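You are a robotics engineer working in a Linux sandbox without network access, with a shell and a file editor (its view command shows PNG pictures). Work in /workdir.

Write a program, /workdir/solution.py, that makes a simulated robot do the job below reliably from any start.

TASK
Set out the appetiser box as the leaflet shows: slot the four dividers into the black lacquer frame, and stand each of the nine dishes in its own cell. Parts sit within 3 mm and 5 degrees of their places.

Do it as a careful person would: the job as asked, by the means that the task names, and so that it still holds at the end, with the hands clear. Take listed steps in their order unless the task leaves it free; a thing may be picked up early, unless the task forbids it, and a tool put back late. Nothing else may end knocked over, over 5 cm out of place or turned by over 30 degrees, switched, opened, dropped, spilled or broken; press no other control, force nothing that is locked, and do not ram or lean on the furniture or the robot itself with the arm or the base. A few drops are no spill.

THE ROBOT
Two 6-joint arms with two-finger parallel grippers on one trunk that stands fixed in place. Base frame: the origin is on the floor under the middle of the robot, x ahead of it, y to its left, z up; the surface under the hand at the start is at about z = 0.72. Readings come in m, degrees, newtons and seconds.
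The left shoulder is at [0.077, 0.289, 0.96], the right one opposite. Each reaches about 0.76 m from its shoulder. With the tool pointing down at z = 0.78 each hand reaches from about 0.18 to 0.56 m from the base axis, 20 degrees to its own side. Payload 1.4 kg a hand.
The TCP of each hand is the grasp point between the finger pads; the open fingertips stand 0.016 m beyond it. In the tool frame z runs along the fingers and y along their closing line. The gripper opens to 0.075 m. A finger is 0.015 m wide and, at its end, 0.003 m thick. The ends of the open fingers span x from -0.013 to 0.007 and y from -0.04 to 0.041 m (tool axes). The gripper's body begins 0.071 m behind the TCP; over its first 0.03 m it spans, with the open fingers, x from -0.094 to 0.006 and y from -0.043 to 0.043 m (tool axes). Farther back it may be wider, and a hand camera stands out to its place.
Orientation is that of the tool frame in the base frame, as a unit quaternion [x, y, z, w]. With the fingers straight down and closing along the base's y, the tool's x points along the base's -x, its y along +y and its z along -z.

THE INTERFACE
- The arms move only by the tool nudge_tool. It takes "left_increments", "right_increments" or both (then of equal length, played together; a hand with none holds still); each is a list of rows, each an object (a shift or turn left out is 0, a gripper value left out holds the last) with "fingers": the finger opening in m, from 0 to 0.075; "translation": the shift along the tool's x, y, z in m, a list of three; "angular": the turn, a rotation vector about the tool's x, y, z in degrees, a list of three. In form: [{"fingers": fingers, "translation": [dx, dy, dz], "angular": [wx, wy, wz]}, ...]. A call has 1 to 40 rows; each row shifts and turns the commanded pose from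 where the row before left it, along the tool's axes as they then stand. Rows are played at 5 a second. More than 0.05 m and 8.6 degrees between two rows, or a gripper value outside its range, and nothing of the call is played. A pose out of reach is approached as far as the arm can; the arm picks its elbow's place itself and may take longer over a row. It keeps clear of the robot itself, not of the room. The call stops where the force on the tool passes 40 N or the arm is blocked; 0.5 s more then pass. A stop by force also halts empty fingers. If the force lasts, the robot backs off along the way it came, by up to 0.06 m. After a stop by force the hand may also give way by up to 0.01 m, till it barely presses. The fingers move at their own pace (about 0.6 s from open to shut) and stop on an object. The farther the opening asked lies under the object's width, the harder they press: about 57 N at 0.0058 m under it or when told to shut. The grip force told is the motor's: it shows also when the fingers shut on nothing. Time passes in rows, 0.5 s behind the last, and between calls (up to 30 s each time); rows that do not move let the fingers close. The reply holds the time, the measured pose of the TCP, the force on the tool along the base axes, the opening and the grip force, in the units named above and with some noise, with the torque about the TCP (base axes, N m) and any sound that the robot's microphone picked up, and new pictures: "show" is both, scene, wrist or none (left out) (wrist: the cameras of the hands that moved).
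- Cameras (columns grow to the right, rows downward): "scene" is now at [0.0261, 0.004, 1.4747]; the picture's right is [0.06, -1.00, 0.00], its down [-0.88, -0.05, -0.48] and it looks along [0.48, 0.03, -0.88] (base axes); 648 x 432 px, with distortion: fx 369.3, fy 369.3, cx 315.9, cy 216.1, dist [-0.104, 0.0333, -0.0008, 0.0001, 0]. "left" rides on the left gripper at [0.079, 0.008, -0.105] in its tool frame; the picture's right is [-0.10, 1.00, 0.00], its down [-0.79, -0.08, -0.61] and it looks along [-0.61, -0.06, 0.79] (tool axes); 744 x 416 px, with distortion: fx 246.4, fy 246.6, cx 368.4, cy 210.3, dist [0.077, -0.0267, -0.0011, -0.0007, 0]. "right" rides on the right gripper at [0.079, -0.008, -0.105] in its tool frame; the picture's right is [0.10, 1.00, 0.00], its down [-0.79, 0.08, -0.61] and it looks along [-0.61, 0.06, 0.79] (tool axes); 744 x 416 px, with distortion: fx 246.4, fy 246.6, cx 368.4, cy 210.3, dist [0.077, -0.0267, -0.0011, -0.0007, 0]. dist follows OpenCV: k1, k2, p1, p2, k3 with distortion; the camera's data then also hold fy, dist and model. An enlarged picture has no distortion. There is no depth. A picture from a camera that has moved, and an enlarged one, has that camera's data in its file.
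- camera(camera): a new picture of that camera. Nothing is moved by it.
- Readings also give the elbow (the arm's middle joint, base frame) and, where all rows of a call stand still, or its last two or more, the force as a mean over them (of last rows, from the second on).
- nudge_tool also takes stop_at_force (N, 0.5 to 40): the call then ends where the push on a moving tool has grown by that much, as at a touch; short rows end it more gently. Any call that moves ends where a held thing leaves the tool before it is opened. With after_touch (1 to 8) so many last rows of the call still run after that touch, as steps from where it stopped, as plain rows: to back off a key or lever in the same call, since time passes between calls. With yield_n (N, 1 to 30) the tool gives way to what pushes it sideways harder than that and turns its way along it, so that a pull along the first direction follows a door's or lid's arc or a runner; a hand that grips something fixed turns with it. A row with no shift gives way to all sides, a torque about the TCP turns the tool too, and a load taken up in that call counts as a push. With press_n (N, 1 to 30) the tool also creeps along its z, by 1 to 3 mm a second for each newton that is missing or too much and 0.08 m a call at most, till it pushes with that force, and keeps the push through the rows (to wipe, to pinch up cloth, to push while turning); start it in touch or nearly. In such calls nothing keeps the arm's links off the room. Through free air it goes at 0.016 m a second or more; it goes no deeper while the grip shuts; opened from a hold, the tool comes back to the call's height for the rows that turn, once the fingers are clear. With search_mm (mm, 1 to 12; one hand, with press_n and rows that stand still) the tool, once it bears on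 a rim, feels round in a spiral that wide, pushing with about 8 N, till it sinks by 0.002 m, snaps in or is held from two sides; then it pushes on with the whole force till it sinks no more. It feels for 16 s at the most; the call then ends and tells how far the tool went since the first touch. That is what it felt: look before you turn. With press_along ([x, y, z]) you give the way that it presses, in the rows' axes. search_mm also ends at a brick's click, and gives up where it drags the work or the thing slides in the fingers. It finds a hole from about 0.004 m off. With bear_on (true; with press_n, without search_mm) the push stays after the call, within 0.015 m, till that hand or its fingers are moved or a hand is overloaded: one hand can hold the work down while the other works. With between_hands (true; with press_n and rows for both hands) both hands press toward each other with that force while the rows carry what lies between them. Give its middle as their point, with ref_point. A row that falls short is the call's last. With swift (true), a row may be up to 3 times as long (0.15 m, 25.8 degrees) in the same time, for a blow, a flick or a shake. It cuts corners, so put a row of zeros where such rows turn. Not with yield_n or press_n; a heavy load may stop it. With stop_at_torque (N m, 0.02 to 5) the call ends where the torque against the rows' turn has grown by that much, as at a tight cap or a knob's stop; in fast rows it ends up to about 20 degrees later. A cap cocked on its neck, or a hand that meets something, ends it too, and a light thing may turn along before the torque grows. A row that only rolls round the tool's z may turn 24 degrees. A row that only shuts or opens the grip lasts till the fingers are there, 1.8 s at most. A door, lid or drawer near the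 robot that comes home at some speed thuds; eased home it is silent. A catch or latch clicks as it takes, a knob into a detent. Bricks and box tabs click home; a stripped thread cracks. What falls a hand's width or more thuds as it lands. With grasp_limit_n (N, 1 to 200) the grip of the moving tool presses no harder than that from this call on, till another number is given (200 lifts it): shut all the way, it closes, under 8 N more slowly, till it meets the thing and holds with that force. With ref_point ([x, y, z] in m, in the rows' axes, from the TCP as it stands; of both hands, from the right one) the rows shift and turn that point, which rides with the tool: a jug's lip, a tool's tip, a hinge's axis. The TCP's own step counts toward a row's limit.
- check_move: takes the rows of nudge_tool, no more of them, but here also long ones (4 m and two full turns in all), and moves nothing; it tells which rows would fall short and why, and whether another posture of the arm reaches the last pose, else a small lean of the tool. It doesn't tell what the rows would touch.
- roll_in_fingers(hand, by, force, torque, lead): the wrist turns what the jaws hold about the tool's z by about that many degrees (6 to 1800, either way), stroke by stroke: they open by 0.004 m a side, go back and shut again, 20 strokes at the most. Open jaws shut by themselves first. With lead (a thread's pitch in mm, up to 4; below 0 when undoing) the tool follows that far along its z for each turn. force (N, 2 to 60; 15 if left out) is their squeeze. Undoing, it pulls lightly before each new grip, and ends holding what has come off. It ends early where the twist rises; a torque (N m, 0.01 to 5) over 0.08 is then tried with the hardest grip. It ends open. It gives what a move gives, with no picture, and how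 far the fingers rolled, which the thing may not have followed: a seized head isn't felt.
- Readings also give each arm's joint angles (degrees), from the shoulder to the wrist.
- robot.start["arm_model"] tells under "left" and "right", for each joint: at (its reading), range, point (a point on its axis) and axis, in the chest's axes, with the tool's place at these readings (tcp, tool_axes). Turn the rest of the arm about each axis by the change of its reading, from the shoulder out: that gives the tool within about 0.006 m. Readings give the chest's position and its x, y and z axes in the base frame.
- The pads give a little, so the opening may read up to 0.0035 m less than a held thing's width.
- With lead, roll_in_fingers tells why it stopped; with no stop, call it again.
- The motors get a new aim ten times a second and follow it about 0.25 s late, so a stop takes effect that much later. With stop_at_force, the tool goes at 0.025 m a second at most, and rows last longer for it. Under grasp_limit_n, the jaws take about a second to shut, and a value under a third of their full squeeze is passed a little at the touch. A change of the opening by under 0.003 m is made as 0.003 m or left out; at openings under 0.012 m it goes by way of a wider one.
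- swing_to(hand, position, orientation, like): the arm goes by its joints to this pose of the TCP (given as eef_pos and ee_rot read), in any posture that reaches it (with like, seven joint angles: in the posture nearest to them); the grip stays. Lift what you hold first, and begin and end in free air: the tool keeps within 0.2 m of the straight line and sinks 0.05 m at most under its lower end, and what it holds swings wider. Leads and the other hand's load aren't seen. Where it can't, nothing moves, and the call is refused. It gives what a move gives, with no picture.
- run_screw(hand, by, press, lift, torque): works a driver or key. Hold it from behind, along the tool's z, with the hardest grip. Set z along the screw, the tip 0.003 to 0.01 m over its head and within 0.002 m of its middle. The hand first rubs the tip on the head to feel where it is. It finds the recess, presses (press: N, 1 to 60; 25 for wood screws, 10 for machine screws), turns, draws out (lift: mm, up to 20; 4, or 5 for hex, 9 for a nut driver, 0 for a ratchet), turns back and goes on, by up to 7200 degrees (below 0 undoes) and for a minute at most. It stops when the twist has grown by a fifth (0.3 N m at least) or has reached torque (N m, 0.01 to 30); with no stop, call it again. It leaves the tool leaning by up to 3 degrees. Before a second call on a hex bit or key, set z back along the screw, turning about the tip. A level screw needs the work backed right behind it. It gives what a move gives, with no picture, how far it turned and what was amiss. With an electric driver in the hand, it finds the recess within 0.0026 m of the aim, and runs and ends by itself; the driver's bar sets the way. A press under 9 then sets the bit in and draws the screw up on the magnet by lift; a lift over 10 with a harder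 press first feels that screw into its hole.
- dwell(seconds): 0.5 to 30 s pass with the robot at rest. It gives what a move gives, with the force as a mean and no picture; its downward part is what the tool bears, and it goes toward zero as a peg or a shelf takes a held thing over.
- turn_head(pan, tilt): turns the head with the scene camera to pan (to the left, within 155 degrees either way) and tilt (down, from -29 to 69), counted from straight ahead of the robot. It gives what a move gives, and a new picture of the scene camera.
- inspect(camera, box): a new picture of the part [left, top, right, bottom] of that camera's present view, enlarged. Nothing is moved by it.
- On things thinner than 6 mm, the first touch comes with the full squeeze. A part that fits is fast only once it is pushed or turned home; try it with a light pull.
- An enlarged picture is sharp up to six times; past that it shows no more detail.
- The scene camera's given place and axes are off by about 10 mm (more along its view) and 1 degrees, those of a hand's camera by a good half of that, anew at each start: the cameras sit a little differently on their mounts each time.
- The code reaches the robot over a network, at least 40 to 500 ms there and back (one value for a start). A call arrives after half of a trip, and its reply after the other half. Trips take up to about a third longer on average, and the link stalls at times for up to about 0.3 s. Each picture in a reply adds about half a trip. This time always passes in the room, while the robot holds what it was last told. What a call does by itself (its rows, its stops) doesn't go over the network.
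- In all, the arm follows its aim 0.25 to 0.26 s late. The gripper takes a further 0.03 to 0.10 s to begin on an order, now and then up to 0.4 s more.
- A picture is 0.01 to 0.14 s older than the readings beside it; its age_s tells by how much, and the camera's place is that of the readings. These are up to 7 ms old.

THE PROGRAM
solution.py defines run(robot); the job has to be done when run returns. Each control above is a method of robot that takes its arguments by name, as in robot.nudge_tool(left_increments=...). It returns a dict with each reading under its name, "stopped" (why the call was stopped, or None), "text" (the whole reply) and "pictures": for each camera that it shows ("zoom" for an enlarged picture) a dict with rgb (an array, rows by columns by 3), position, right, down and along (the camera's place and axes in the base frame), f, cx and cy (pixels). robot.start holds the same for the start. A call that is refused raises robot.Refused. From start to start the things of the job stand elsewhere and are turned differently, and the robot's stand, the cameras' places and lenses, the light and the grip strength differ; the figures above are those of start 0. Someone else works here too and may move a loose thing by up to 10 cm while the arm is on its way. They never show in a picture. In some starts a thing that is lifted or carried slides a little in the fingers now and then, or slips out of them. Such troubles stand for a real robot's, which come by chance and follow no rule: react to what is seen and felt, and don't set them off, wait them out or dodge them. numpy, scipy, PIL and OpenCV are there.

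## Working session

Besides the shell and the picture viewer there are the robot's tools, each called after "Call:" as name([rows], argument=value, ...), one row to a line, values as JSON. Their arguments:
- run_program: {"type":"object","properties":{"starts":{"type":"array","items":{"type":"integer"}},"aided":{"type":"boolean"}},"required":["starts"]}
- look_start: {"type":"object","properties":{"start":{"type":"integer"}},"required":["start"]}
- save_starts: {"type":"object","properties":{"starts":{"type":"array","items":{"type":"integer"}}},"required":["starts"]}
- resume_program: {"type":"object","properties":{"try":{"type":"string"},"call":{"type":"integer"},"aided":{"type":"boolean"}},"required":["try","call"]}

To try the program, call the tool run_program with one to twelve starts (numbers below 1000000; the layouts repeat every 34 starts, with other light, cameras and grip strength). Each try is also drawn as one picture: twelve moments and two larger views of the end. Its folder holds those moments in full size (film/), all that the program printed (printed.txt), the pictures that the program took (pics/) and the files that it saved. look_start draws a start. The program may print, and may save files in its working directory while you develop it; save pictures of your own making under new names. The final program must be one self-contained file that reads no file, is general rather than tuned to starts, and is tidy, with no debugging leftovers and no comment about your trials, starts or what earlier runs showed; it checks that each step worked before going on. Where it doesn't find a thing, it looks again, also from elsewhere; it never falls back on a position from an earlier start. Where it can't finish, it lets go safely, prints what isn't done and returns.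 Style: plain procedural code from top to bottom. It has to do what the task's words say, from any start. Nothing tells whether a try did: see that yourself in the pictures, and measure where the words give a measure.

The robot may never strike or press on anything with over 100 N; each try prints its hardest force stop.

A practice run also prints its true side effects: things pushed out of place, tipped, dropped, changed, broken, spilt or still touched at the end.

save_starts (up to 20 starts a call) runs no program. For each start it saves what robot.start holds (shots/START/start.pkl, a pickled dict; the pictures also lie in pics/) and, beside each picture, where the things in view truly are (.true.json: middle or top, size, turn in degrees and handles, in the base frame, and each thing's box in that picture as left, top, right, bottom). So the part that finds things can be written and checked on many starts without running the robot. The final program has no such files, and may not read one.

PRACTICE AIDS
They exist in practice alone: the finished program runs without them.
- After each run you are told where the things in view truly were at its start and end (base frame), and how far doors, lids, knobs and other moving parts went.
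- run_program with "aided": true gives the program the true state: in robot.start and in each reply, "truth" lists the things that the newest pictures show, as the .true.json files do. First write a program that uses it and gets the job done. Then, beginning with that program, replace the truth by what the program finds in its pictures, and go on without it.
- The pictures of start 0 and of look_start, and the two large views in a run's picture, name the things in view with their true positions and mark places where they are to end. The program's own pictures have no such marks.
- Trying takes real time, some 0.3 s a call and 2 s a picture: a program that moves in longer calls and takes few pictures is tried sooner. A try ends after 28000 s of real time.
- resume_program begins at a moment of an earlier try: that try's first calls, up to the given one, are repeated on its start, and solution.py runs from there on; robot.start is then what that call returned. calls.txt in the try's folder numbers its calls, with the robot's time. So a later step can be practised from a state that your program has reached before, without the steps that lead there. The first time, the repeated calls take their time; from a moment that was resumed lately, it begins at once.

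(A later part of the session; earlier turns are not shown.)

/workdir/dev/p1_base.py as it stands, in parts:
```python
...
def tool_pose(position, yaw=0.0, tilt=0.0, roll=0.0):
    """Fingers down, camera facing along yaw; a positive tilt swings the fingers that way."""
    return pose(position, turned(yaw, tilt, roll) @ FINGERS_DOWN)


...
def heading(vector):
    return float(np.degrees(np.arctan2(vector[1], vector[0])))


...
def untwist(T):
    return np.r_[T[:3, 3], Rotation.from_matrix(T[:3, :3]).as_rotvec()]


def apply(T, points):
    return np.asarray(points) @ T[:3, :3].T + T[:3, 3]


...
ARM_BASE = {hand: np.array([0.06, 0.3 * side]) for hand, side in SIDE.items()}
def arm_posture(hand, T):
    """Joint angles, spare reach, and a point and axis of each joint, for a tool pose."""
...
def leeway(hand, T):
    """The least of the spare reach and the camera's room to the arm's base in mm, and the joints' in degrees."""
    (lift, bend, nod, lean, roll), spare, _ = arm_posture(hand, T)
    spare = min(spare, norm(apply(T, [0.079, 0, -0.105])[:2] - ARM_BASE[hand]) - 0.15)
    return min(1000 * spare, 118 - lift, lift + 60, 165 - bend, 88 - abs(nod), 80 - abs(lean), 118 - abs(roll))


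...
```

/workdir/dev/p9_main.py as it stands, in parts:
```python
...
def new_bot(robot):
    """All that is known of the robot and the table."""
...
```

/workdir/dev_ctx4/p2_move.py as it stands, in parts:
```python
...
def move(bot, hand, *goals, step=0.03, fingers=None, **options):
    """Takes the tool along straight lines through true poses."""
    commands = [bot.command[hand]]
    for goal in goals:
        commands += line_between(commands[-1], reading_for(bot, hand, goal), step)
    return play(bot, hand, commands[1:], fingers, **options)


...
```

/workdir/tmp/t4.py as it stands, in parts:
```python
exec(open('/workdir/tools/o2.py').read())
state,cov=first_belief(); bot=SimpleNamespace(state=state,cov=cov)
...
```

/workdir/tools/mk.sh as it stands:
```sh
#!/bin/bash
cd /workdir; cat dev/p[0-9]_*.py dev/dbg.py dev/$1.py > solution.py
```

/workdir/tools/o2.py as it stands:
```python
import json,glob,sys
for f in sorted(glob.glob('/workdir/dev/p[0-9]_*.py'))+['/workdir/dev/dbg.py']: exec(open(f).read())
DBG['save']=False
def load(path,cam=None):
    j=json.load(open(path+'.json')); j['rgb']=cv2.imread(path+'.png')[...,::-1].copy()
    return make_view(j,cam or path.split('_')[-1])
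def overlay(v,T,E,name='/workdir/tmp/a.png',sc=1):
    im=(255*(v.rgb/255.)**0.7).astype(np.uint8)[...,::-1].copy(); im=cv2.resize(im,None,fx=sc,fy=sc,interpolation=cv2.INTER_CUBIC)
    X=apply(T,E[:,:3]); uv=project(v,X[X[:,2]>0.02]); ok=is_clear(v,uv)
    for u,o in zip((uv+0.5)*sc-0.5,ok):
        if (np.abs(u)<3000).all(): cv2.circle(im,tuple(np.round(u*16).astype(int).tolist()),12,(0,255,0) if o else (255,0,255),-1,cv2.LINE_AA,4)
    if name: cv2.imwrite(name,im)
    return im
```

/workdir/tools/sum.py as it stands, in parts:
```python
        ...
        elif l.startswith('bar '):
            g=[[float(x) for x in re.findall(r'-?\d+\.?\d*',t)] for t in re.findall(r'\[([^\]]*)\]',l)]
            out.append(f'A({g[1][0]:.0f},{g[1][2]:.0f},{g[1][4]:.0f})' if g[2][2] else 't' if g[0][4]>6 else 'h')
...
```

```bash
cd /workdir && python3 tools/sum.py 025 | cut -c1-900
```

```text
102 S<left (0, 68) 9 [2, 2] [> S<left (0, 68) 9 [2, 2] [> S<left (0, 68) 9 [2, 2] [> F a S<right (0, 68) 9 [2, 2] > F a S<right (0, 68) 9 [2, 2] > F a S<right (0, 68) 9 [2, 2] > F a S<right (0, 68) 9 [2, 2] > F S<left (0, 68) 9 [2, 2] [> R: A(-1,1,1) t h =2 S<left (0, 68) 9 [1, 2] [> R: A(-1,-0,0) t h =3 S<left (0, 68) 9 [0, 2] [> P: A(-10,1,1) t h =0 S<right (0, 68) 9 [0, 1] > P: A(-2,-1,4) t h h =1 S<right (0, 68) 9 [0, 0] > eda S<right (0, 68) 9 [0, 0] > eda S<right (0, 68) 9 [0, 0] > eda S<right (0, 68) 9 [0, 0] > eda S<left (0, 68) 9 [0, 0] [> eda S<right (0, 68) 9 [0, 0] > eda S<right (0, 68) 9 [0, 0] > eda S<right (0, 68) 9 [0, 0] > eda S<right (0, 68) 9 [0, 0] > !the edamame dish won't stand in its! S<right (0, 68) 9 [0, 0] > eda S<left (0, 68) 9 [0, 0] [> eda S<right (0, 68) 9 [0, 0] > eda <#1162 carry_dish row 3 (left hand): the held thing left the tool; the> !the dish has slip
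103 S<scene (-22, 52) 9 [2, 2> F a F a F R: A(0,-0,0) t h =2 R: A(-1,0,1) t t t A(-1,-0,1) t t t A(-1,-0,1) t h h =3 P: A(1,-2,-1) t h =0 P: A(0,1,0) t t h h =1 eda tof pum bla rad roe a roe ome cuc plu !The four dividers are in and the nine dishes! | head max 1.8
105 F R: A(-1,1,-0) t h =1 R: A(-1,-0,-0) t h h h =0 P: A(-2,-1,-0) t h =0 P: A(-1,2,0) t h =0 eda tof a tof pum bla rad roe ome cuc plu !The four dividers are in and the nine dishes! | head max 1.6
106 F a <#50 carry_dish row 4 (right hand): the held thing left the tool; th> !the dish has slipped from the finge! F a F R: A(-0,-1,0) t t t A(-0,-1,0) t t t A(-0,-1,0) t t t A(-0,-1,0) t t t !the red divider won't go into its g! R: A(-2,-1,5) t t t A(-2,-1,5) t t t A(-1,-0,5) t t t A(-2,-1,5) t t t !the red divider won't go into its g! R: A(-3,-0,9) t t t A(-2,-4,7) t t t A(-3,-1,7) t t t A(-3,0,9) t t t !the red divider won't go into its g! R: A(-3,-1,13) t t t A(-4,0,13) t t t A(-4,1,13) t t t A(-4,1,13) t t t !the red divider won't go into its g! R: A(-4,0,13) t t t A(-4,1,13) t t t A(-4,1,13) t t t A(-4,1,14) t t t !the red divider won't go into its g! R: A(-4,1,13) t t t A(-4,1,13) t t t A(-4,1,13) t t t A(-4,1,13) t t t !the red divider won't go into its g! !Not done: a red divider, a red divider, a pa! | head max 0.0
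107 F a F a F a F R: A(-1,-2,0) t h =3 R: A(-1,-3,0) t h =2 P: A(2,-1,0) t h =-0 P: A(-0,-1,0) t h =1 eda tof tof tof pum bla rad roe ome cuc plu a plu eda !The four dividers are in and the nine dishes! | head max 1.8
108 F a F R: A(-1,-0,0) t h =3 R: A(-1,-0,0) t h =2 P: A(2,1,0) t h =-0 P: A(-0,2,1) t h =1 eda eda tof a tof tof pum bla rad roe m? m? roe ome ome cuc plu cuc !The four dividers are in and the nine dishes! | head max 1.7
109 F a F R: A(-1,3,1) t h =3 R: A(-0,-1,-1) t h =3 P: A(-0,0,0) t h =0 P: A(-0,2,1) t h =-0 eda eda eda tof pum bla <#373 carry_dish row 4 (right hand): the held thing left the tool; th> !the dish has slipped from the finge! S<left (0, 68) 9 [0, 0] [> bla !the black bean dish is not where it! S<left (0, 68) 9 [0, 0] [> bla !the black bean dish is not where it! S<right (0, 68) 8 [0, 0] > !the black bean dish is not to be se! S<left (0, 68) 9 [0, 0] [> bla !the black bean dish is not where it! S<left (0, 68) 9 [0, 0] [> bla !the black bean dish is not where it! S<left (0, 68) 9 [0, 0] [> bla !the black bean dish is not where it! !Not done: the black bean dish, the radish di! | head max 1.7
111 F R: A(-1,1,0) t h =3 R: A(0,-3,0) t h =3 P: A(1,-0,0) t h =1 P: A(1,2,0) t h =0 eda !the edamame dish has gone from unde! eda tof a tof pum bla rad roe a roe ome ome cuc plu !The four dividers are in and the nine dishes! | head max 1.6
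112 F a <#44 take_dish left hand out of reach, approached as far as the arm> !the cucumber dish has gone from und! F a <#58 take_dish left hand out of reach, approached as far as the arm> !the cucumber dish has gone from und! F a <#72 take_dish left hand out of reach, approached as far as the arm> !the cucumber dish has gone from und! F a <#86 take_dish left hand out of reach, approached as far as the arm> !the cucumber dish has gone from und! F a <#100 take_dish left hand out of reach, approached as far as the arm> !the cucumber dish has gone from und! F a <#114 take_dish left hand out of reach, approached as far as the arm> !the cucumber dish has gone from und! F a <#128 take_dish left hand out of reach, approached as far as the arm> !the cucumber dish has gone from und! !Not done: a red divider, a red divider, a pa! | head max 0.0
113 F a F a F a F R: A(-0,1,-0) t h =2 R: A(-12,-5,0) t t t A(-12,-3,-1) t h h h =3 P: A(0,2,0) t h h =0 P: A(1,1,0) t h =0 eda a eda tof pum bla rad roe ome cuc plu !The four dividers are in and the nine dishes! | head max 2.0
114 F a F F R: A(-0,0,-0) t h =3 R: A(-1,-0,-1) t h =3 P: A(-1,1,-1) t h =1 P: A(0,2,0) t h =1 eda tof pum pum bla rad roe ome cuc cuc plu !The four dividers are in and the nine dishes! | head max 1.7
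115 F a F a <#69 carry_dish row 9 (right hand): the held thing left the tool; th> !the dish has slipped from the finge! F a F R: A(-2,7,1) t t t A(-2,7,1) t h =3 R: A(-1,0,1) t t t A(-1,-1,1) t t t A(-1,-1,1) t t t A(-1,-1,1) t t t !the red divider won't go into its g! <#255 travel row 6 (left hand): the held thing left the tool; the> !the left hand was stopped on its wa! S<right (0, 68) 9 [0, 2] > R: !no red divider is to be seen in the! S<right (0, 68) 9 [0, 2] > R: !no red divider is to be seen in the! S<right (0, 68) 9 [0, 2] > R: !no red divider is to be seen in the! S<right (0, 68) 9 [0, 2] > R: !no red divider is to be seen in the! !Not done: a red divider, a pale divider, a p! | head max 0.0
```

```bash
cd /workdir && grep -E "^   bar|== bar|home" runs/025_start106/log.txt | head -18 | cut -c1-150; echo; grep -E "^   bar|== bar|home" runs/025_start103/log.txt | head -30 | cut -c1-150
```

```text
== bar ('red', -90, 0.03667) [ 0.4444 -0.0357 -0.0158]
   bar [ 8.81  2.44 38.76  1.09  9.08  0.27] held [-0.21 -0.4  -0.63  0.    0.18 -0.08] [1, 1, 1] [-0.2, -0.1, 1.1]
   bar [ 4.09  4.19 19.14 -0.14 10.41  0.62] held [-0.18 -0.34 -1.25  0.03  0.37 -0.08] [1, 1, 0] [-3.7, 1.5, 0.4]
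   bar [ 4.2   4.18 19.68  0.29 11.01  0.32] held [-0.18 -0.3  -1.54  0.06  0.5  -0.08] [1, 1, 0] [-2.7, 0.5, 0.5]
   bar [ 3.95  4.   19.03  0.28 11.05  0.24] held [-0.18 -0.29 -2.17  0.06  0.41 -0.09] [1, 1, 0] [-3.5, 1.0, -0.1]
   bar [10.64  4.83 38.09  0.2  10.34  0.4 ] held [-0.33 -0.34 -0.97  0.03  0.33 -0.09] [1, 1, 1] [0.5, -1.2, 1.1]
   bar [ 3.92  3.84 18.81  0.2  10.66  0.17] held [-0.32 -0.31 -1.37  0.05  0.49 -0.09] [1, 1, 0] [-4.9, 2.5, 0.1]
   bar [ 4.07  4.4  18.8  -0.02 10.96  0.34] held [-0.31 -0.29 -1.8   0.06  0.41 -0.1 ] [1, 1, 0] [-4.0, 1.0, 0.5]
   bar [ 4.01  4.37 19.07  0.06 11.    0.31] held [-0.31 -0.28 -2.01  0.07  0.55 -0.1 ] [1, 1, 0] [-4.2, 1.8, -0.2]
   bar [11.36  5.45 37.15  0.08 10.48  0.24] held [-0.44 -0.32 -1.01  0.1   0.47 -0.1 ] [1, 1, 1] [2.0, -0.7, -0.2]
   bar [ 4.43  2.83 20.31  0.18 10.65  0.3 ] held [-0.42 -0.31 -1.49  0.1   0.58 -0.1 ] [1, 1, 0] [-3.7, 1.7, 0.5]
   bar [ 4.34  4.58 18.45  0.05 11.16  0.46] held [-0.41 -0.32 -1.86  0.1   0.61 -0.1 ] [1, 1, 0] [-3.4, 1.3, 0.8]
   bar [ 4.35  4.28 18.54  0.05 11.12  0.2 ] held [-0.41 -0.31 -2.11  0.1   0.58 -0.1 ] [1, 1, 0] [-3.3, 0.0, 0.8]
   bar [11.31  5.81 37.89  0.01 10.36  0.52] held [-0.36 -0.33 -1.28  0.11  0.39 -0.11] [1, 1, 1] [-3.0, 2.2, 0.6]
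   bar [ 3.74  4.19 20.38  0.17 10.58  0.33] held [-0.35 -0.34 -1.84  0.11  0.64 -0.11] [1, 1, 0] [-4.0, 1.5, 0.0]
   bar [ 4.08  3.98 19.09  0.15 10.93  0.2 ] held [-0.34 -0.33 -2.15  0.11  0.55 -0.11] [1, 1, 0] [-4.0, 1.2, 0.5]
   bar [ 4.05  4.42 18.34  0.15 11.1   0.05] held [-0.34 -0.3  -1.87  0.13  0.45 -0.11] [1, 1, 0] [-4.7, 1.6, 0.8]
== bar ('red', -90, 0.03667) [ 0.4452 -0.0361 -0.0126]

== bar ('red', -90, 0.03667) [ 0.4304 -0.0201  0.0107]
   bar [ 7.27 -0.98 34.04  0.36 10.03 -0.47] held [ 0.06  0.09 -0.45  0.17  0.02  0.18] [1, 1, 1] [0.5, -0.2, 0.6]
   bar [ 1.6   0.15 14.25 -0.06 10.5   0.03] held [ 0.1   0.09 -1.04  0.17  0.24  0.17] [1, 1, 0] [-2.5, 0.6, 0.2]
   bar [ 0.5   1.01  9.34 -0.37  1.15  0.17] held [ 0.12  0.01 -1.55  0.14  0.09  0.15] [1, 1, 0] [4.2, -3.6, -0.5]
      #126 223.7s l ['grip', 'press_home'] 1 p=[0.4623, 0.0554, 0.7481] w=0.0201 g=0.1 F=[-2.0, 1.2, 0.8]  
   [39] s_home_r found=65 share=0.96 surprise=0.3/0.3
   home True [2.5 2.3] [-2.0, 1.2, 0.8]
== bar ('red', -90, -0.03667) [ 0.4348 -0.0195  0.0125]
   bar [13.33  2.83 39.01  0.54  9.77  0.49] held [-0.93 -0.13  0.39  0.11  0.57 -0.07] [1, 1, 1] [-0.7, 0.3, 0.7]
   bar [ 5.01  1.33 14.25  0.   11.33  0.19] held [-0.85 -0.1  -0.1   0.11  0.9  -0.08] [1, 0, 0] [-2.7, -1.2, 1.1]
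   bar [ 4.97  1.55 13.89  0.08 11.71  0.24] held [-0.8  -0.08 -0.57  0.12  0.96 -0.09] [1, 0, 0] [-2.5, -0.7, 1.0]
   bar [ 4.75  1.43 13.57 -0.04 11.34  0.2 ] held [-0.79 -0.07 -0.85  0.12  1.07 -0.09] [1, 0, 0] [-2.9, -0.7, 0.6]
   bar [ 8.22  2.45 32.55  0.31 10.11  0.29] held [-1.04  0.06 -0.29  0.1   1.08 -0.19] [1, 1, 1] [-0.6, 0.0, 0.4]
   bar [ 4.89  0.79 11.98 -0.29 11.06  0.19] held [-1.    0.07 -0.53  0.1   1.33 -0.19] [1, 0, 0] [-0.6, -1.4, -1.2]
   bar [ 5.04  2.   13.86 -0.08 12.05  0.54] held [-0.98  0.07 -0.87  0.1   1.16 -0.19] [1, 0, 0] [-1.1, -1.7, 0.4]
   bar [ 4.78  1.   14.49  0.01 11.59  0.  ] held [-0.96  0.08 -1.17  0.11  1.12 -0.2 ] [1, 0, 0] [-2.7, -1.1, 0.7]
   bar [ 8.62  2.02 33.18  0.29  9.99  0.12] held [-1.03  0.12 -0.43  0.09  1.09 -0.22] [1, 1, 1] [-0.4, 0.6, 0.4]
   bar [ 0.9  -1.18 12.97  0.1  10.4   0.13] held [-0.97  0.13 -0.81  0.09  1.32 -0.22] [1, 0, 0] [-1.0, 0.0, -1.0]
   bar [ 0.83 -0.41  9.22 -0.26  3.57 -1.13] held [-0.98  0.13 -1.72  0.09 -1.18 -0.22] [1, 0, 0] [1.4, -1.3, 0.8]
   bar [ 0.12  0.19  9.5  -0.15  1.41 -0.29] held [-0.98  0.13 -1.48  0.09 -1.56 -0.23] [1, 0, 0] [2.2, -3.6, -1.9]
      #202 389.7s l ['grip', 'press_home'] 1 p=[0.3897, 0.0674, 0.7452] w=0.0201 g=0.1 F=[-1.4, 0.9, 0.5]  
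   [93] s_home_r found=66 share=0.94 surprise=0.4/0.4
   home True [3.1 2.6] [-1.4, 0.9, 0.5]
== bar ('pale', 0, -0.03667) [ 0.4354 -0.0196  0.011 ]
   bar [ 3.68  3.3  34.88 -0.62 10.15  0.82] held [ 0.6   0.29 -2.   -0.24 -0.79 -0.02] [1, 1, 1] [0.4, -1.2, 0.4]
   bar [ 1.14  0.08 11.    0.22 10.47 -0.34] held [ 0.62  0.07 -2.03 -0.35 -0.99 -0.05] [1, 1, 0] [2.1, -2.8, -0.8]
   bar [-1.05 -0.69 13.34  0.07  0.05 -0.02] held [ 0.63  0.02 -2.39 -0.35 -1.09 -0.04] [1, 1, 0] [-3.0, 2.9, 0.2]
      #238 465.1s l ['grip', 'press_home'] 1 p=[0.3755, -0.0433, 0.7503] w=0.0201 g=0.0 F=[-2.4, 2.7, 2.6]  
   [111] s_home_r found=86 share=0.98 surprise=0.0/0.0
   home True [0.1 0.2] [-2.4, 2.7, 2.6]
```

```bash
cd /workdir && grep -E "^   bar|== bar|home" runs/025_start115/log.txt | head -18 | cut -c1-150; echo; grep -E "^   bar|== bar|home" runs/025_start113/log.txt | head -24 | cut -c1-150; echo;  grep -E "^   bar|== bar|home" runs/025_start105/log.txt | head -24 | cut -c1-150
```

```text
== bar ('red', -90, 0.03667) [ 0.4372  0.0065 -0.0134]
   bar [ 8.4   3.14 37.92  0.85  8.4  -0.39] held [-1.99 -0.23  7.06  0.02  1.26 -0.03] [1, 1, 1] [0.3, -0.3, 0.9]
   bar [ 7.15  4.83 12.13 -0.28 11.59  0.9 ] held [-1.88 -0.08  5.81  0.07  1.25 -0.06] [1, 1, 0] [-2.9, -0.7, 0.4]
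   bar [ 6.84  4.2  14.56 -0.37 11.9   0.83] held [-1.85  0.06  5.03  0.13  1.28 -0.06] [1, 1, 0] [-3.8, -1.2, 0.2]
   bar [ 6.49  4.54 14.26 -0.34 12.06  0.92] held [-1.83  0.11  4.27  0.15  1.34 -0.07] [1, 1, 0] [-2.7, -1.0, -0.7]
   bar [ 5.62  2.92 34.7   0.55  9.92 -0.4 ] held [-1.79 -0.04  6.7   0.15  1.42 -0.09] [1, 1, 1] [-2.3, 1.9, 0.4]
   bar [ 1.61 -0.61 13.74  0.08 10.52 -0.21] held [-1.74 -0.03  5.97  0.15  1.68 -0.1 ] [1, 1, 0] [-2.6, 0.8, -1.1]
   bar [-0.28 -0.58 10.63 -0.18  0.67 -0.86] held [-1.72 -0.03  5.54  0.15  1.66 -0.1 ] [1, 1, 0] [3.7, -3.1, -0.4]
      #158 244.1s l ['grip', 'press_home'] 1 p=[0.4802, 0.0649, 0.7574] w=0.0198 g=0.1 F=[1.0, -0.3, 1.3]  
   [58] s_home_r found=69 share=0.97 surprise=0.3/0.3
   home True [2.6 2.2] [1.0, -0.3, 1.3]
== bar ('red', -90, -0.03667) [ 0.4344  0.008  -0.0077]
   bar [ 8.8   1.12 39.78  0.39  8.95  0.53] held [-0.88 -0.41  0.16 -0.02  0.76  0.13] [1, 1, 1] [0.4, 0.2, 1.0]
   bar [ 5.24  3.65 12.84 -0.17 11.55  0.69] held [-0.79 -0.4  -0.67 -0.03  1.11  0.11] [1, 1, 0] [-1.7, -1.2, 0.2]
   bar [ 4.75  4.41 13.75  0.   11.68  0.68] held [-0.75 -0.34 -1.1  -0.01  1.2   0.11] [1, 1, 0] [-2.5, -1.8, 0.7]
   bar [ 4.97  3.55 13.7   0.02 11.57  0.66] held [-0.72 -0.31 -1.57  0.01  1.31  0.11] [1, 1, 0] [-1.7, -1.9, 0.1]
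   bar [ 7.35  3.96 34.19  0.41 10.05  0.26] held [-0.54 -0.42 -1.09 -0.    1.17  0.12] [1, 1, 1] [0.9, -0.4, 0.4]
   bar [ 4.86  2.85 12.61 -0.34 11.33  0.59] held [-0.49 -0.37 -1.47  0.02  1.12  0.11] [1, 1, 0] [-2.3, 0.0, 0.8]

== bar ('red', -90, 0.03667) [ 0.3849 -0.0264  0.0009]
   bar [13.24  2.42 35.76  0.6   9.85 -0.51] held [-0.29 -0.21  0.97  0.16 -0.3   0.06] [1, 1, 1] [2.1, -1.1, -0.8]
   bar [ 1.73 -1.07 12.79 -0.07 10.88 -0.14] held [-0.23  0.    0.54  0.25 -0.39  0.08] [1, 1, 0] [-2.5, 0.8, 0.4]
   bar [-0.64 -0.94 10.42 -0.04  0.32 -0.76] held [-0.19  0.06  0.09  0.28 -0.56  0.08] [1, 1, 0] [2.3, -2.3, -0.6]
      #140 216.8s l ['grip', 'press_home'] 1 p=[0.4189, 0.0384, 0.7528] w=0.02 g=0.0 F=[-1.8, 1.3, 1.6]  
   [42] s_home_r found=68 share=0.96 surprise=0.3/0.3
   home True [2.2 1.6] [-1.8, 1.3, 1.6]
== bar ('red', -90, -0.03667) [ 0.3833 -0.0233  0.006 ]
   bar [18.6   4.16 40.07  0.11  9.71  0.99] held [-11.98  -0.23  -4.54   0.09   0.05   0.25] [1, 1, 1] [-0.3, 0.2, 1.0]
   bar [ 4.55 -0.11 13.82 -0.14 11.12  0.25] held [-11.93  -0.21  -4.74   0.09   0.33   0.26] [1, 0, 0] [-1.8, -0.6, -0.7]
   bar [ 4.24  1.49 14.42 -0.15 11.57  0.25] held [-11.91  -0.2   -4.86   0.09   0.42   0.25] [1, 0, 0] [-1.7, -0.9, 1.0]
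   bar [ 4.14  1.23 13.44 -0.06 11.49 -0.04] held [-11.89  -0.2   -5.05   0.09   0.63   0.25] [1, 0, 0] [-1.8, -0.6, 0.1]
   bar [10.75  1.75 31.46  0.23 11.84  0.31] held [-12.34  -0.2   -3.07   0.05  -1.     0.22] [1, 1, 1] [-0.3, 0.7, 0.4]
   bar [-0.47 -1.19 15.89  0.06  9.27 -0.3 ] held [-11.84  -0.09  -4.71   0.06   0.41   0.26] [1, 0, 0] [-1.6, 0.1, 0.5]
   bar [ 0.32 -1.62 11.23  0.45  4.2  -1.14] held [-11.87  -0.1   -6.37   0.06  -2.56   0.26] [1, 0, 0] [1.1, -1.3, 2.5]
   bar [ 0.66 -1.09 10.04 -0.4   3.24 -0.85] held [-11.88  -0.1   -7.18   0.06  -4.79   0.26] [1, 0, 0] [1.8, -3.6, -0.6]
   bar [ 0.03 -0.93 10.57 -0.2   0.95 -0.77] held [-11.9   -0.1   -7.06   0.06  -4.23   0.26] [1, 0, 0] [2.1, -3.5, -0.9]
      #202 336.0s l ['grip', 'press_home'] 1 p=[0.3447, 0.0516, 0.7457] w=0.0201 g=0.1 F=[-0.6, 0.5, -1.3]  
   [84] s_home_r found=67 share=0.97 surprise=0.5/0.5
   home True [3.3 1. ] [-0.6, 0.5, -1.3]
== bar ('pale', 0, -0.03667) [ 0.3835 -0.0232  0.004 ]
   bar [15.38 -0.66 36.29 -0.22  9.83 -0.08] held [ 0.11  0.06  1.63 -0.15  0.21  0.05] [1, 1, 1] [0.8, -0.3, 1.5]
   bar [ 2.37 -0.25 10.73  0.44 10.25  0.1 ] held [-0.12 -0.02  2.41 -0.19  0.4   0.05] [1, 1, 0] [2.3, -2.3, -1.3]
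   bar [ 0.61 -0.76 14.1   0.44  2.13 -0.29] held [-0.12 -0.1   2.28 -0.21 -1.04  0.03] [1, 1, 0] [-1.3, 3.2, 1.6]

== bar ('red', -90, 0.03667) [ 0.3684  0.0067 -0.0505]
   bar [11.51 -1.94 34.04  0.55 10.04 -0.85] held [-0.88 -0.11  0.86  0.07 -0.21 -0.01] [1, 1, 1] [-0.5, -0.7, 1.5]
   bar [ 1.31  0.01 14.12 -0.09 10.6   0.03] held [-0.88 -0.1   0.74  0.07 -0.13 -0.02] [1, 1, 0] [-2.1, 0.5, 0.6]
   bar [-0.41  0.33  9.06 -0.04  0.59 -0.32] held [-0.87 -0.11  0.44  0.07 -0.13 -0.02] [1, 1, 0] [-0.8, -1.2, -0.8]
      #83 141.8s l ['grip', 'press_home'] 1 p=[0.4118, 0.055, 0.7563] w=0.0198 g=0.0 F=[-0.6, -0.2, 1.4]  
   [30] s_home_r found=65 share=0.96 surprise=0.1/0.1
   home True [0.3 1.1] [-0.6, -0.2, 1.4]
== bar ('red', -90, -0.03667) [ 0.369   0.0076 -0.0451]
   bar [ 8.3  -3.4  34.36  0.64  9.59 -0.48] held [-0.77 -0.24 -0.1  -0.05 -0.13 -0.03] [1, 1, 1] [-0.8, 0.3, 1.1]
   bar [ 1.45  0.22 12.87 -0.08 10.99  0.12] held [-0.76 -0.2  -0.27 -0.03 -0.02 -0.02] [1, 1, 0] [-1.5, -1.0, 0.1]
   bar [ 0.55 -0.66 10.34 -0.26  2.73 -1.18] held [-0.73 -0.11 -0.64 -0.   -1.45 -0.06] [1, 1, 0] [0.8, 0.2, 2.4]
   bar [ 0.88 -0.45  9.85 -1.21  3.02 -0.94] held [-0.71 -0.07 -0.92  0.02 -3.08 -0.07] [1, 1, 0] [1.2, -1.1, 1.1]
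   bar [ 0.68  0.89  9.95 -0.04  1.53 -0.1 ] held [-0.73 -0.14 -0.92 -0.01 -3.2  -0.08] [1, 1, 0] [1.1, -2.1, 0.4]
      #127 233.1s l ['grip', 'press_home'] 1 p=[0.3374, 0.0639, 0.753] w=0.0198 g=0.0 F=[-0.9, 0.8, 0.1]  
   [56] s_home_r found=64 share=0.91 surprise=0.2/0.2
   home True [-1.   0.2] [-0.9, 0.8, 0.1]
== bar ('pale', 0, -0.03667) [ 0.3694  0.0072 -0.0452]
   bar [ 8.16  0.7  35.41 -0.52  9.51  0.41] held [-2.23  0.26 -1.   -0.17 -0.18  0.02] [1, 1, 1] [0.3, 0.0, 2.1]
   bar [ 1.32 -0.91 11.69  0.17 10.38 -0.09] held [-2.28  0.25 -0.24 -0.18 -0.21  0.03] [1, 1, 0] [1.6, -2.2, -0.6]
   bar [-0.2  -0.88 13.16 -0.09  0.59 -0.3 ] held [-2.31  0.15  0.   -0.24 -0.38  0.01] [1, 1, 0] [-0.5, 3.5, 1.0]
      #163 303.4s l ['grip', 'press_home'] 1 p=[0.3042, -0.0305, 0.7531] w=0.0202 g=0.1 F=[-1.2, 2.1, 1.7]  
   [74] s_home_r found=88 share=0.98 surprise=0.0/0.0
   home True [-0.2  0.3] [-1.2, 2.1, 1.7]
== bar ('pale', 0, 0.03667) [ 0.3695  0.0071 -0.0453]
```

```bash
cd /workdir && ls runs/025_start105 | grep -v -E "^[df][0-9]{3}_" ; ls runs/025_start105/pics | tail -4; ls runs/025_start105/film; ls runs | grep -v _start; ls tools; grep -n -E "^   (miss|HEAD|==|set|close)" runs/025_start107/log.txt | cut -c1-140 | sed -n 1,40p
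```

```text
calls.txt
film
film.png
log.txt
pics
printed.txt
solution.py
511_zoom.json
511_zoom.png
512_zoom.json
512_zoom.png
00_0s.png
01_26s.png
02_76s.png
03_110s.png
04_182s.png
05_259s.png
06_405s.png
07_509s.png
08_578s.png
09_614s.png
10_684s.png
11_729s.png
bars.sh
lay.py
mk.sh
mont.py
o2.py
off.py
refit.py
sum.py
summ.py
sv.py
40:   close [ 0.45  0.74 42.08  0.   -0.13 -0.08]
60:   close [-11.14  -0.66  38.34  -0.    62.69   0.69]
81:   close [ 0.85 -0.34 40.06  0.   -0.19 -0.11]
288:   set edamame right namespace(spot=array([0.4611, 0.0921]), tilt=25, take_yaw=15.808889311206814, put_yaw=44.3436054716028)
293:   close [-0.28 -0.9  41.61  0.   25.06  0.57]
300:   miss [  0.27   1.48 -31.21] held [ 0.46  0.35 -1.18 -0.32 -0.15  0.  ] True True
304:   miss [-1.51 -0.44 -4.94] held [ 0.04  0.48 -1.38 -0.35 -0.31  0.  ] True True
308:   miss [ 0.24  1.08 -1.62] held [-0.1   0.43 -1.28 -0.33 -0.52  0.  ] True True
312:   miss [-0.17  0.68 -2.82] held [-0.27  0.42 -1.31 -0.32 -0.59  0.  ] True True
321:   HEAD edamame [-1.64 -1.11  0.  ]
326:   set tofu right namespace(spot=array([0.4607, 0.0184]), tilt=15, take_yaw=-10.865516489615999, put_yaw=38.47143760505776)
331:   close [-0.99  0.15 40.68 -0.   14.96  0.14]
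338:   miss [  1.71  -1.26 -30.55] held [ 0.1   0.33  0.39  0.02  0.01 -0.  ] True True
342:   miss [ 0.45  0.58 -5.61] held [ 0.17  0.34  0.2   0.   -0.03 -0.  ] True True
351:   HEAD tofu [-0.57 -2.08  0.  ]
356:   set tofu left namespace(spot=array([0.4613, 0.0183]), tilt=10, take_yaw=-34.83451914242924, put_yaw=-35.067780043624204)
361:   close [-1.14  2.04 42.54 -0.    9.66 -0.03]
368:   miss [  0.33   1.41 -34.2 ] held [-0.42  0.1  -0.15 -0.1  -0.09  0.  ] True True
372:   miss [ 1.46  0.31 -6.83] held [-0.17 -0.02 -0.07 -0.05 -0.09  0.  ] True True
376:   miss [-0.66  1.76 -4.07] held [-0.1  -0.07 -0.24 -0.06 -0.12  0.  ] True True
380:   miss [-1.53 -0.67 -4.62] held [-0.06 -0.14 -0.13 -0.06 -0.02  0.  ] True True
389:   HEAD tofu [-1.12  3.32  0.  ]
394:   set tofu left namespace(spot=array([0.4621, 0.0178]), tilt=10, take_yaw=-44.554399953335746, put_yaw=-35.0602246946114)
399:   close [-0.97  0.94 42.4  -0.    9.93  0.06]
406:   miss [ -1.51   0.47 -33.63] held [-0.34 -0.27  0.05  0.    0.02  0.  ] True True
410:   miss [ 2.19  1.48 -5.4 ] held [-0.18 -0.08  0.02  0.05  0.01 -0.  ] True True
414:   miss [ 1.56  1.75 -4.77] held [-0.31 -0.   -0.17  0.06 -0.07 -0.  ] True True
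418:   miss [-0.86 -1.6  -3.66] held [-0.11  0.07 -0.03  0.1  -0.01 -0.  ] True True
427:   HEAD tofu [ 2.12 -0.45  0.  ]
432:   set pumpkin right namespace(spot=array([ 0.4626, -0.0557]), tilt=5, take_yaw=-2.8785614784688622, put_yaw=31.25400318886664)
437:   close [-0.5   0.66 41.02  0.    4.96  0.29]
444:   miss [ -1.7   -1.33 -32.67] held [-0.15  0.08 -2.16  0.25 -0.18 -0.  ] True True
448:   miss [-0.59 -0.5  -5.64] held [-0.42  0.09 -2.9   0.17 -0.23 -0.  ] True True
457:   HEAD pumpkin [-0.32  0.06  0.  ]
462:   set black bean right namespace(spot=array([0.3896, 0.0911]), tilt=15, take_yaw=21.520233196536935, put_yaw=49.87882057597618)
467:   close [ 0.03 -0.43 41.7   0.   14.63  0.29]
474:   miss [ -0.92   2.32 -31.95] held [ 0.28  0.48 -0.97 -0.1   0.23  0.  ] True True
478:   miss [-0.59  2.36 -6.12] held [ 0.66  0.43 -1.02  0.01  0.25 -0.  ] True True
482:   miss [-1.78 -0.11 -6.23] held [ 0.63  0.31 -1.21  0.02  0.32 -0.  ] True True
486:   miss [ 1.66 -0.33 -3.93] held [ 0.6   0.3  -1.2   0.01  0.32 -0.  ] True True
```

```bash
cd /workdir && sed -n 1,400p runs/025_start112/log.txt | grep -E "aside|#4[0-5] |== frame" | head -8 | cut -c1-420; grep -rhoE "[^.]*robot's body[^.]*" runs/*/log.txt runs/*/printed.txt 2>/dev/null | cut -c1-200 | sort | uniq -c | sort -rn | head -5; grep -l check_move dev/*.py dev_ctx4/*.py; python3 - <<'E'
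import pickle,glob
f=sorted(glob.glob('/workdir/shots/*/start.pkl'))[0]
s=pickle.load(open(f,'rb')); print(s.keys()); print(s['text'][:1500])
E
```

```text
== frame [ 0.484   0.0092 -0.1588] ['cucumber']
      #40 59.5s l ['travel', 'examine'] 1 p=[0.2198, 0.4472, 1.0004] w=0.075 g=0.1 F=[0.4, 0.7, 0.8]  
      #41 62.4s l ['travel', 'examine'] 11 p=[0.2626, 0.0733, 0.8514] w=0.075 g=0.1 F=[-1.1, 0.8, 0.3]  
   aside cucumber left namespace(spot=array([ 0.52, -0.2 ]), tilt=50, take_yaw=0.7796894221502271, put_yaw=-37.38594403038877)
      #44 66.8s l ['take_dish', 'move_dish'] 16 p=[0.2695, 0.0597, 0.8328] w=0.0699 g=0.0 F=[-0.4, -0.1, 1.0]  TEXT left hand out of reach, approached as far as the arm can: row 13 (row 13: the arm would meet the robot's body; short by 0.002 m and 5.0 degrees)
== frame [ 0.4836  0.0092 -0.1582] ['cucumber']
   aside cucumber left namespace(spot=array([ 0.52, -0.2 ]), tilt=50, take_yaw=0.7466324796452, put_yaw=-37.38594403038877)
== frame [ 0.4834  0.0092 -0.1578] ['cucumber']
      2 0]  TEXT left hand out of reach, approached as far as the arm can: row 13 (row 13: the arm would meet the robot's body; short by 0
      1 8]  TEXT left hand out of reach, approached as far as the arm can: row 13 (row 13: the arm would meet the robot's body; short by 0
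      1 7]  TEXT left hand out of reach, approached as far as the arm can: row 13 (row 13: the arm would meet the robot's body; short by 0
      1 6]  TEXT left hand out of reach, approached as far as the arm can: row 12 (row 12: the arm would meet the robot's body; short by 0
      1 3]  TEXT left hand out of reach, approached as far as the arm can: row 13 (row 13: the arm would meet the robot's body; short by 0
dict_keys(['stopped', 'text', 'time_s', 'left_eef_pos', 'left_ee_rot', 'left_ft_force', 'left_ft_torque', 'left_width', 'left_finger_force', 'left_joint angles', 'left_elbow', 'right_eef_pos', 'right_ee_rot', 'right_ft_force', 'right_ft_torque', 'right_width', 'right_finger_force', 'right_joint angles', 'right_elbow', 'chest position', 'chest axes', 'head pan, tilt', 'pictures', 'arm_model'])
time_s: 0.0
left_eef_pos: [0.3171, 0.1091, 0.9872]
left_ee_rot: [0.002, 1.0, 0.0, 0.003]
left_ft_force: [-0.8, 0.0, 0.2]
left_ft_torque: [0.02, 0.01, 0.0]
left_width: 0.0751
left_finger_force: 0.1
left_joint angles: [32.5, 18.4, 0.0, 81.5, 79.8, 90.2, 32.3]
left_elbow: [0.147, 0.2451, 1.2111]
right_eef_pos: [0.356, -0.1715, 0.9412]
right_ee_rot: [-0.002, 1.0, 0.003, 0.002]
right_ft_force: [0.0, -0.1, -1.2]
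right_ft_torque: [0.01, -0.02, 0.02]
right_width: 0.0751
right_finger_force: 0.0
right_joint angles: [20.6, 20.3, 0.0, 89.4, 70.0, 89.7, 20.4]
right_elbow: [0.1641, -0.261, 1.2079]
chest position: [0.0, 0.0, 0.9602]
chest axes: [[1.0, -0.0002, 0.0], [0.0002, 1.0, 0.0], [0.0, 0.0, 1.0]]
head pan, tilt: [3.2, 61.5]
```

```bash
cd /workdir && cat > dev/e13.py <<'E'
def run(robot):
    import json
    bot=new_bot(robot); rng=np.random.default_rng(1); out=[]
    hand='left'
    move(bot,'right',tool_pose([0.22,-0.45,1.0],-20),step=0.045)
    while len(out)<700:
        p=np.r_[rng.uniform(0.15,0.55),rng.uniform(-0.2,0.55),rng.uniform(0.74,0.9)]
        if len(out)%2: p[:2]=rng.uniform(0.16,0.36),rng.uniform(-0.15,0.25)
        yaw=heading(p[:2]-ARM_BASE[hand])+rng.uniform(-110,110); tilt=rng.uniform(-45,63)
        T=tool_pose(p,yaw,tilt)
        if leeway(hand,T)<0: continue
        step=untwist(inv(bot.command[hand])@T)
        r=robot.check_move(left_increments=[{'translation':step[:3].tolist(),'angular':np.degrees(step[3:]).tolist()}])
        if not out: print(r.keys(),r['text'])
        out.append([p.tolist(),yaw,tilt,r['text'][:400]])
    json.dump(out,open('probe.json','w'))
E
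bash tools/mk.sh e13
```

```text
(no output)
```

Call:
run_program(starts=[0], aided=true)

```text
start 0: the program ran to its end; ended at 324 s after 701 calls; force stops 0; side effects: none; picture: runs/026_start0/film.png
truly, at the start (base frame, m): lacquer frame middle [0.568, 0.118, 0.735], turned -61.0 degrees; red divider middle [0.44, 0.448, 0.735], turned 0.0 degrees; pale divider middle [0.44, 0.396, 0.735], turned 0.0 degrees; red divider middle [0.44, 0.344, 0.735], turned 0.0 degrees; pale divider middle [0.44, 0.292, 0.735], turned 0.0 degrees; edamame dish middle [0.352, 0.022, 0.742], turned 22.0 degrees; tofu dish middle [0.521, -0.239, 0.742], turned 68.0 degrees; pumpkin dish middle [0.528, -0.114, 0.742], turned 108.0 degrees; black bean dish middle [0.702, -0.133, 0.742], turned -114.0 degrees; radish dish middle [0.349, -0.197, 0.742], turned 91.0 degrees; roe dish middle [0.553, -0.362, 0.742], turned -81.0 degrees; omelette dish middle [0.36, 0.1, 0.742], turned 174.0 degrees; cucumber dish middle [0.264, -0.071, 0.742], turned 132.0 degrees; plum dish middle [0.419, -0.106, 0.742], turned 139.0 degrees
truly, at the end (base frame, m): lacquer frame middle [0.568, 0.118, 0.735], turned -61.0 degrees; red divider middle [0.44, 0.448, 0.735], turned 0.0 degrees; pale divider middle [0.44, 0.396, 0.735], turned 0.0 degrees; red divider middle [0.44, 0.344, 0.735], turned 0.0 degrees; pale divider middle [0.44, 0.292, 0.735], turned 0.0 degrees; edamame dish middle [0.352, 0.022, 0.742], turned 22.0 degrees; tofu dish middle [0.521, -0.239, 0.742], turned 68.0 degrees; pumpkin dish middle [0.528, -0.114, 0.742], turned 108.0 degrees; black bean dish middle [0.702, -0.133, 0.742], turned -114.0 degrees; radish dish middle [0.349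, -0.197, 0.742], turned 91.0 degrees; roe dish middle [0.553, -0.362, 0.742], turned -81.0 degrees; omelette dish middle [0.36, 0.1, 0.742], turned 174.0 degrees; cucumber dish middle [0.264, -0.071, 0.742], turned 132.0 degrees; plum dish middle [0.419, -0.106, 0.742], turned 139.0 degrees; lantern leaflet middle [0.38, -0.711, 0.873], turned 0.0 degrees
dict_keys(['stopped', 'text', 'every row is in reach', 'truth', 'pictures']) every row is in reach
```

```bash
cd /workdir && cat > tools/probe.py <<'E'
exec(open('/workdir/tools/o2.py').read())
import re,collections
P=json.load(open('/workdir/runs/026_start0/probe.json'))
print(collections.Counter(re.sub(r'-?\d+\.?\d*','#',p[3])[:110] for p in P).most_common(8))
rows=[]
for p,yaw,tilt,t in P:
    T=tool_pose(p,yaw,tilt); a,sp,J=arm_posture('left',T)
    pts=dict(cam=apply(T,[0.079,0,-0.105]),wrist=J[4][0],kn=J[3][0],body=apply(T,[-0.094,0,-0.09]))
    rows.append((0 if 'every' in t else 1 if 'body' in t else 2,leeway('left',T),p,yaw,tilt,a,pts,t))
for k in (1,2):
    print('kind',k)
    for r in [r for r in rows if r[0]==k][:22]:
        print(np.round(r[2],2),'yaw %.0f tilt %.0f lee %.0f'%(r[3],r[4],r[1]),r[5].round(),{n:v.round(2).tolist() for n,v in r[6].items() if n in('cam','kn')} if k==1 else r[7][20:130])
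E
python3 tools/probe.py
```

```text
[('every row is in reach', 566), ("left hand would fall short: row # (row #: the arm would meet the robot's body; short by # m and # degrees; no ", 126), ("left hand would fall short: row # (row #: the arm would meet the robot's body; short by # m and # degrees; ano", 5), ('left hand would fall short: row # (row #: joint # at its end (# is at the shoulder); short by # m and # degree', 3)]
kind 1
[0.16 0.11 0.78] yaw -14 tilt 45 lee 1 [  2. 164.  -3.  42.  64.] {'cam': [0.03, 0.14, 0.8], 'kn': [0.07, 0.15, 1.0]}
[ 0.26 -0.04  0.84] yaw 8 tilt 59 lee 21 [ 30. 110.  31.  59.  80.] {'cam': [0.13, -0.06, 0.83], 'kn': [0.14, -0.05, 1.04]}
[ 0.18 -0.07  0.8 ] yaw -119 tilt -11 lee 27 [ 50.  78.  61.   7. -40.] {'cam': [0.21, -0.02, 0.92], 'kn': [0.15, -0.14, 1.03]}
[0.24 0.05 0.8 ] yaw -161 tilt 8 lee 15 [  20.  124.   38.   -8. -103.] {'cam': [0.32, 0.08, 0.89], 'kn': [0.22, 0.04, 1.05]}
[0.23 0.04 0.81] yaw -138 tilt -21 lee 42 [ 32. 112.  46.  19. -64.] {'cam': [0.26, 0.07, 0.94], 'kn': [0.16, -0.04, 1.02]}
[ 0.19 -0.13  0.78] yaw -145 tilt -24 lee 13 [ 69.  49.  75.  21. -57.] {'cam': [0.21, -0.12, 0.91], 'kn': [0.1, -0.21, 0.99]}
[0.17 0.02 0.84] yaw -28 tilt -28 lee 15 [ 44.  88.  73. -13.  27.] {'cam': [0.15, 0.03, 0.97], 'kn': [0.29, -0.06, 1.03]}
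[ 0.25 -0.11  0.76] yaw -36 tilt 22 lee 66 [45. 94. 22. 11. 29.] {'cam': [0.16, -0.05, 0.83], 'kn': [0.23, -0.08, 1.0]}
[0.16 0.41 0.87] yaw 137 tilt 27 lee 10 [-19. 147.  60.  26. 108.] {'cam': [0.25, 0.32, 0.92], 'kn': [0.2, 0.38, 1.11]}
[ 0.19 -0.04  0.75] yaw -57 tilt 15 lee 49 [ 35. 116.  15.   3.  11.] {'cam': [0.14, 0.05, 0.83], 'kn': [0.19, -0.02, 0.99]}
[ 0.17 -0.15  0.75] yaw -127 tilt 17 lee 53 [ 51.  83.  35. -13. -50.] {'cam': [0.23, -0.06, 0.83], 'kn': [0.17, -0.13, 1.0]}
[0.17 0.42 0.87] yaw 141 tilt 27 lee 10 [-15. 143.  60.  26. 108.] {'cam': [0.26, 0.35, 0.93], 'kn': [0.21, 0.4, 1.11]}
[0.24 0.1  0.82] yaw -104 tilt -34 lee 23 [ 43. 100.  65.  20. -33.] {'cam': [0.24, 0.1, 0.95], 'kn': [0.22, -0.06, 1.0]}
[0.25 0.09 0.83] yaw -122 tilt -15 lee 42 [ 24. 118.  46.  13. -59.] {'cam': [0.28, 0.13, 0.95], 'kn': [0.21, 0.01, 1.05]}
[ 0.19 -0.03  0.74] yaw -61 tilt -6 lee 44 [49. 93. 44. -1.  6.] {'cam': [0.16, 0.03, 0.86], 'kn': [0.23, -0.08, 0.98]}
[0.23 0.14 0.8 ] yaw -84 tilt 30 lee 9 [ -3. 155.   7. -22. -44.] {'cam': [0.21, 0.26, 0.85], 'kn': [0.2, 0.2, 1.03]}
[ 0.17 -0.12  0.77] yaw -170 tilt -35 lee 37 [ 59.  79.  51.  34. -75.] {'cam': [0.18, -0.12, 0.9], 'kn': [0.04, -0.16, 0.95]}
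[ 0.2  -0.01  0.85] yaw -91 tilt -19 lee 11 [ 47.  75.  77.   7. -19.] {'cam': [0.2, 0.03, 0.98], 'kn': [0.21, -0.13, 1.06]}
[ 0.21 -0.05  0.79] yaw -42 tilt 45 lee 26 [ 23. 139. -23.  21.  23.] {'cam': [0.12, 0.04, 0.8], 'kn': [0.13, 0.06, 0.99]}
[ 0.23 -0.1   0.83] yaw -61 tilt 41 lee 44 [ 22. 121.  -5.   4.   5.] {'cam': [0.17, 0.01, 0.86], 'kn': [0.18, 0.01, 1.04]}
[0.18 0.06 0.75] yaw -118 tilt -14 lee 48 [ 38. 117.  35.  10. -42.] {'cam': [0.21, 0.1, 0.87], 'kn': [0.15, -0.03, 0.97]}
[0.16 0.13 0.75] yaw -117 tilt -22 lee 29 [ 34. 131.  32.  13. -36.] {'cam': [0.17, 0.16, 0.87], 'kn': [0.11, 0.02, 0.96]}
kind 2
[ 0.15 -0.13  0.88] yaw -181 tilt -34 lee 29 [ 44.  81.  59.  34. -85.]  short: row 1 (row 1: joint 6 at its end (1 is at the shoulder); short by 0.19 m and 109.0 degrees; no clear p
[ 0.29 -0.    0.9 ] yaw -124 tilt -34 lee 3 [ 49.  67.  85.  27. -50.]  short: row 1 (row 1: joint 4 at its end (1 is at the shoulder); short by 0.097 m and 85.0 degrees; another po
[ 0.2  -0.11  0.76] yaw -180 tilt 2 lee 13 [  46.   91.   43.   -1. -105.]  short: row 1 (row 1: joint 6 at its end (1 is at the shoulder); short by 0.202 m and 109.0 degrees; no clear 
```

```bash
cd /workdir && cat >> tools/probe.py <<'E'
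print('----')
X=[];Y=[]
for p,yaw,tilt,t in P:
    T=tool_pose(p,yaw,tilt); a,sp,J=arm_posture('left',T)
    if p[0]<0.2: continue
    el,kn,wr,cam=J[2][0],J[3][0],J[4][0],apply(T,[0.079,0,-0.105])
    X.append([el[:2],kn[:2],wr[:2],cam[:2],(el[:2]+kn[:2])/2]);Y.append('every' not in t)
X=np.array(X);Y=np.array(Y); print(len(Y),Y.sum())
best=[]
for cx in (-0.1,-0.05,0,0.03):
  for hy in (0,0.05,0.1):
    D=np.hypot(X[...,0]-cx,np.maximum(np.abs(X[...,1])-hy,0))
    seg=np.min([np.hypot((X[:,0]*s+X[:,1]*(1-s))[:,0]-cx,np.maximum(np.abs((X[:,0]*s+X[:,1]*(1-s))[:,1])-hy,0)) for s in np.linspace(0,1,5)],0)
    for ra in np.arange(0.1,0.36,0.01):
      for rc in np.arange(0.1,0.32,0.01):
        bad=(seg<ra)|(D[:,3]<rc)
        best.append((5*(Y&~bad).sum()+(bad&~Y).sum(),(Y&~bad).sum(),(bad&~Y).sum(),cx,hy,round(ra,2),round(rc,2)))
for b in sorted(best)[:6]: print(b)
for b in sorted([b for b in best if b[3]==0 and b[4]==0])[:3]: print(b)
E
python3 tools/probe.py | sed -n '/----/,$p'
```

```text
----
609 67
(np.int64(120), np.int64(11), np.int64(65), 0, 0.1, np.float64(0.16), np.float64(0.19))
(np.int64(122), np.int64(13), np.int64(57), -0.05, 0.1, np.float64(0.2), np.float64(0.24))
(np.int64(124), np.int64(9), np.int64(79), -0.05, 0.1, np.float64(0.21), np.float64(0.24))
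(np.int64(125), np.int64(11), np.int64(70), 0, 0.1, np.float64(0.16), np.float64(0.2))
(np.int64(126), np.int64(13), np.int64(61), 0.03, 0.1, np.float64(0.13), np.float64(0.16))
(np.int64(126), np.int64(14), np.int64(56), 0, 0.1, np.float64(0.16), np.float64(0.17))
(np.int64(133), np.int64(17), np.int64(48), 0, 0, np.float64(0.2), np.float64(0.17))
(np.int64(133), np.int64(18), np.int64(43), 0, 0, np.float64(0.2), np.float64(0.1))
(np.int64(133), np.int64(18), np.int64(43), 0, 0, np.float64(0.2), np.float64(0.11))
```

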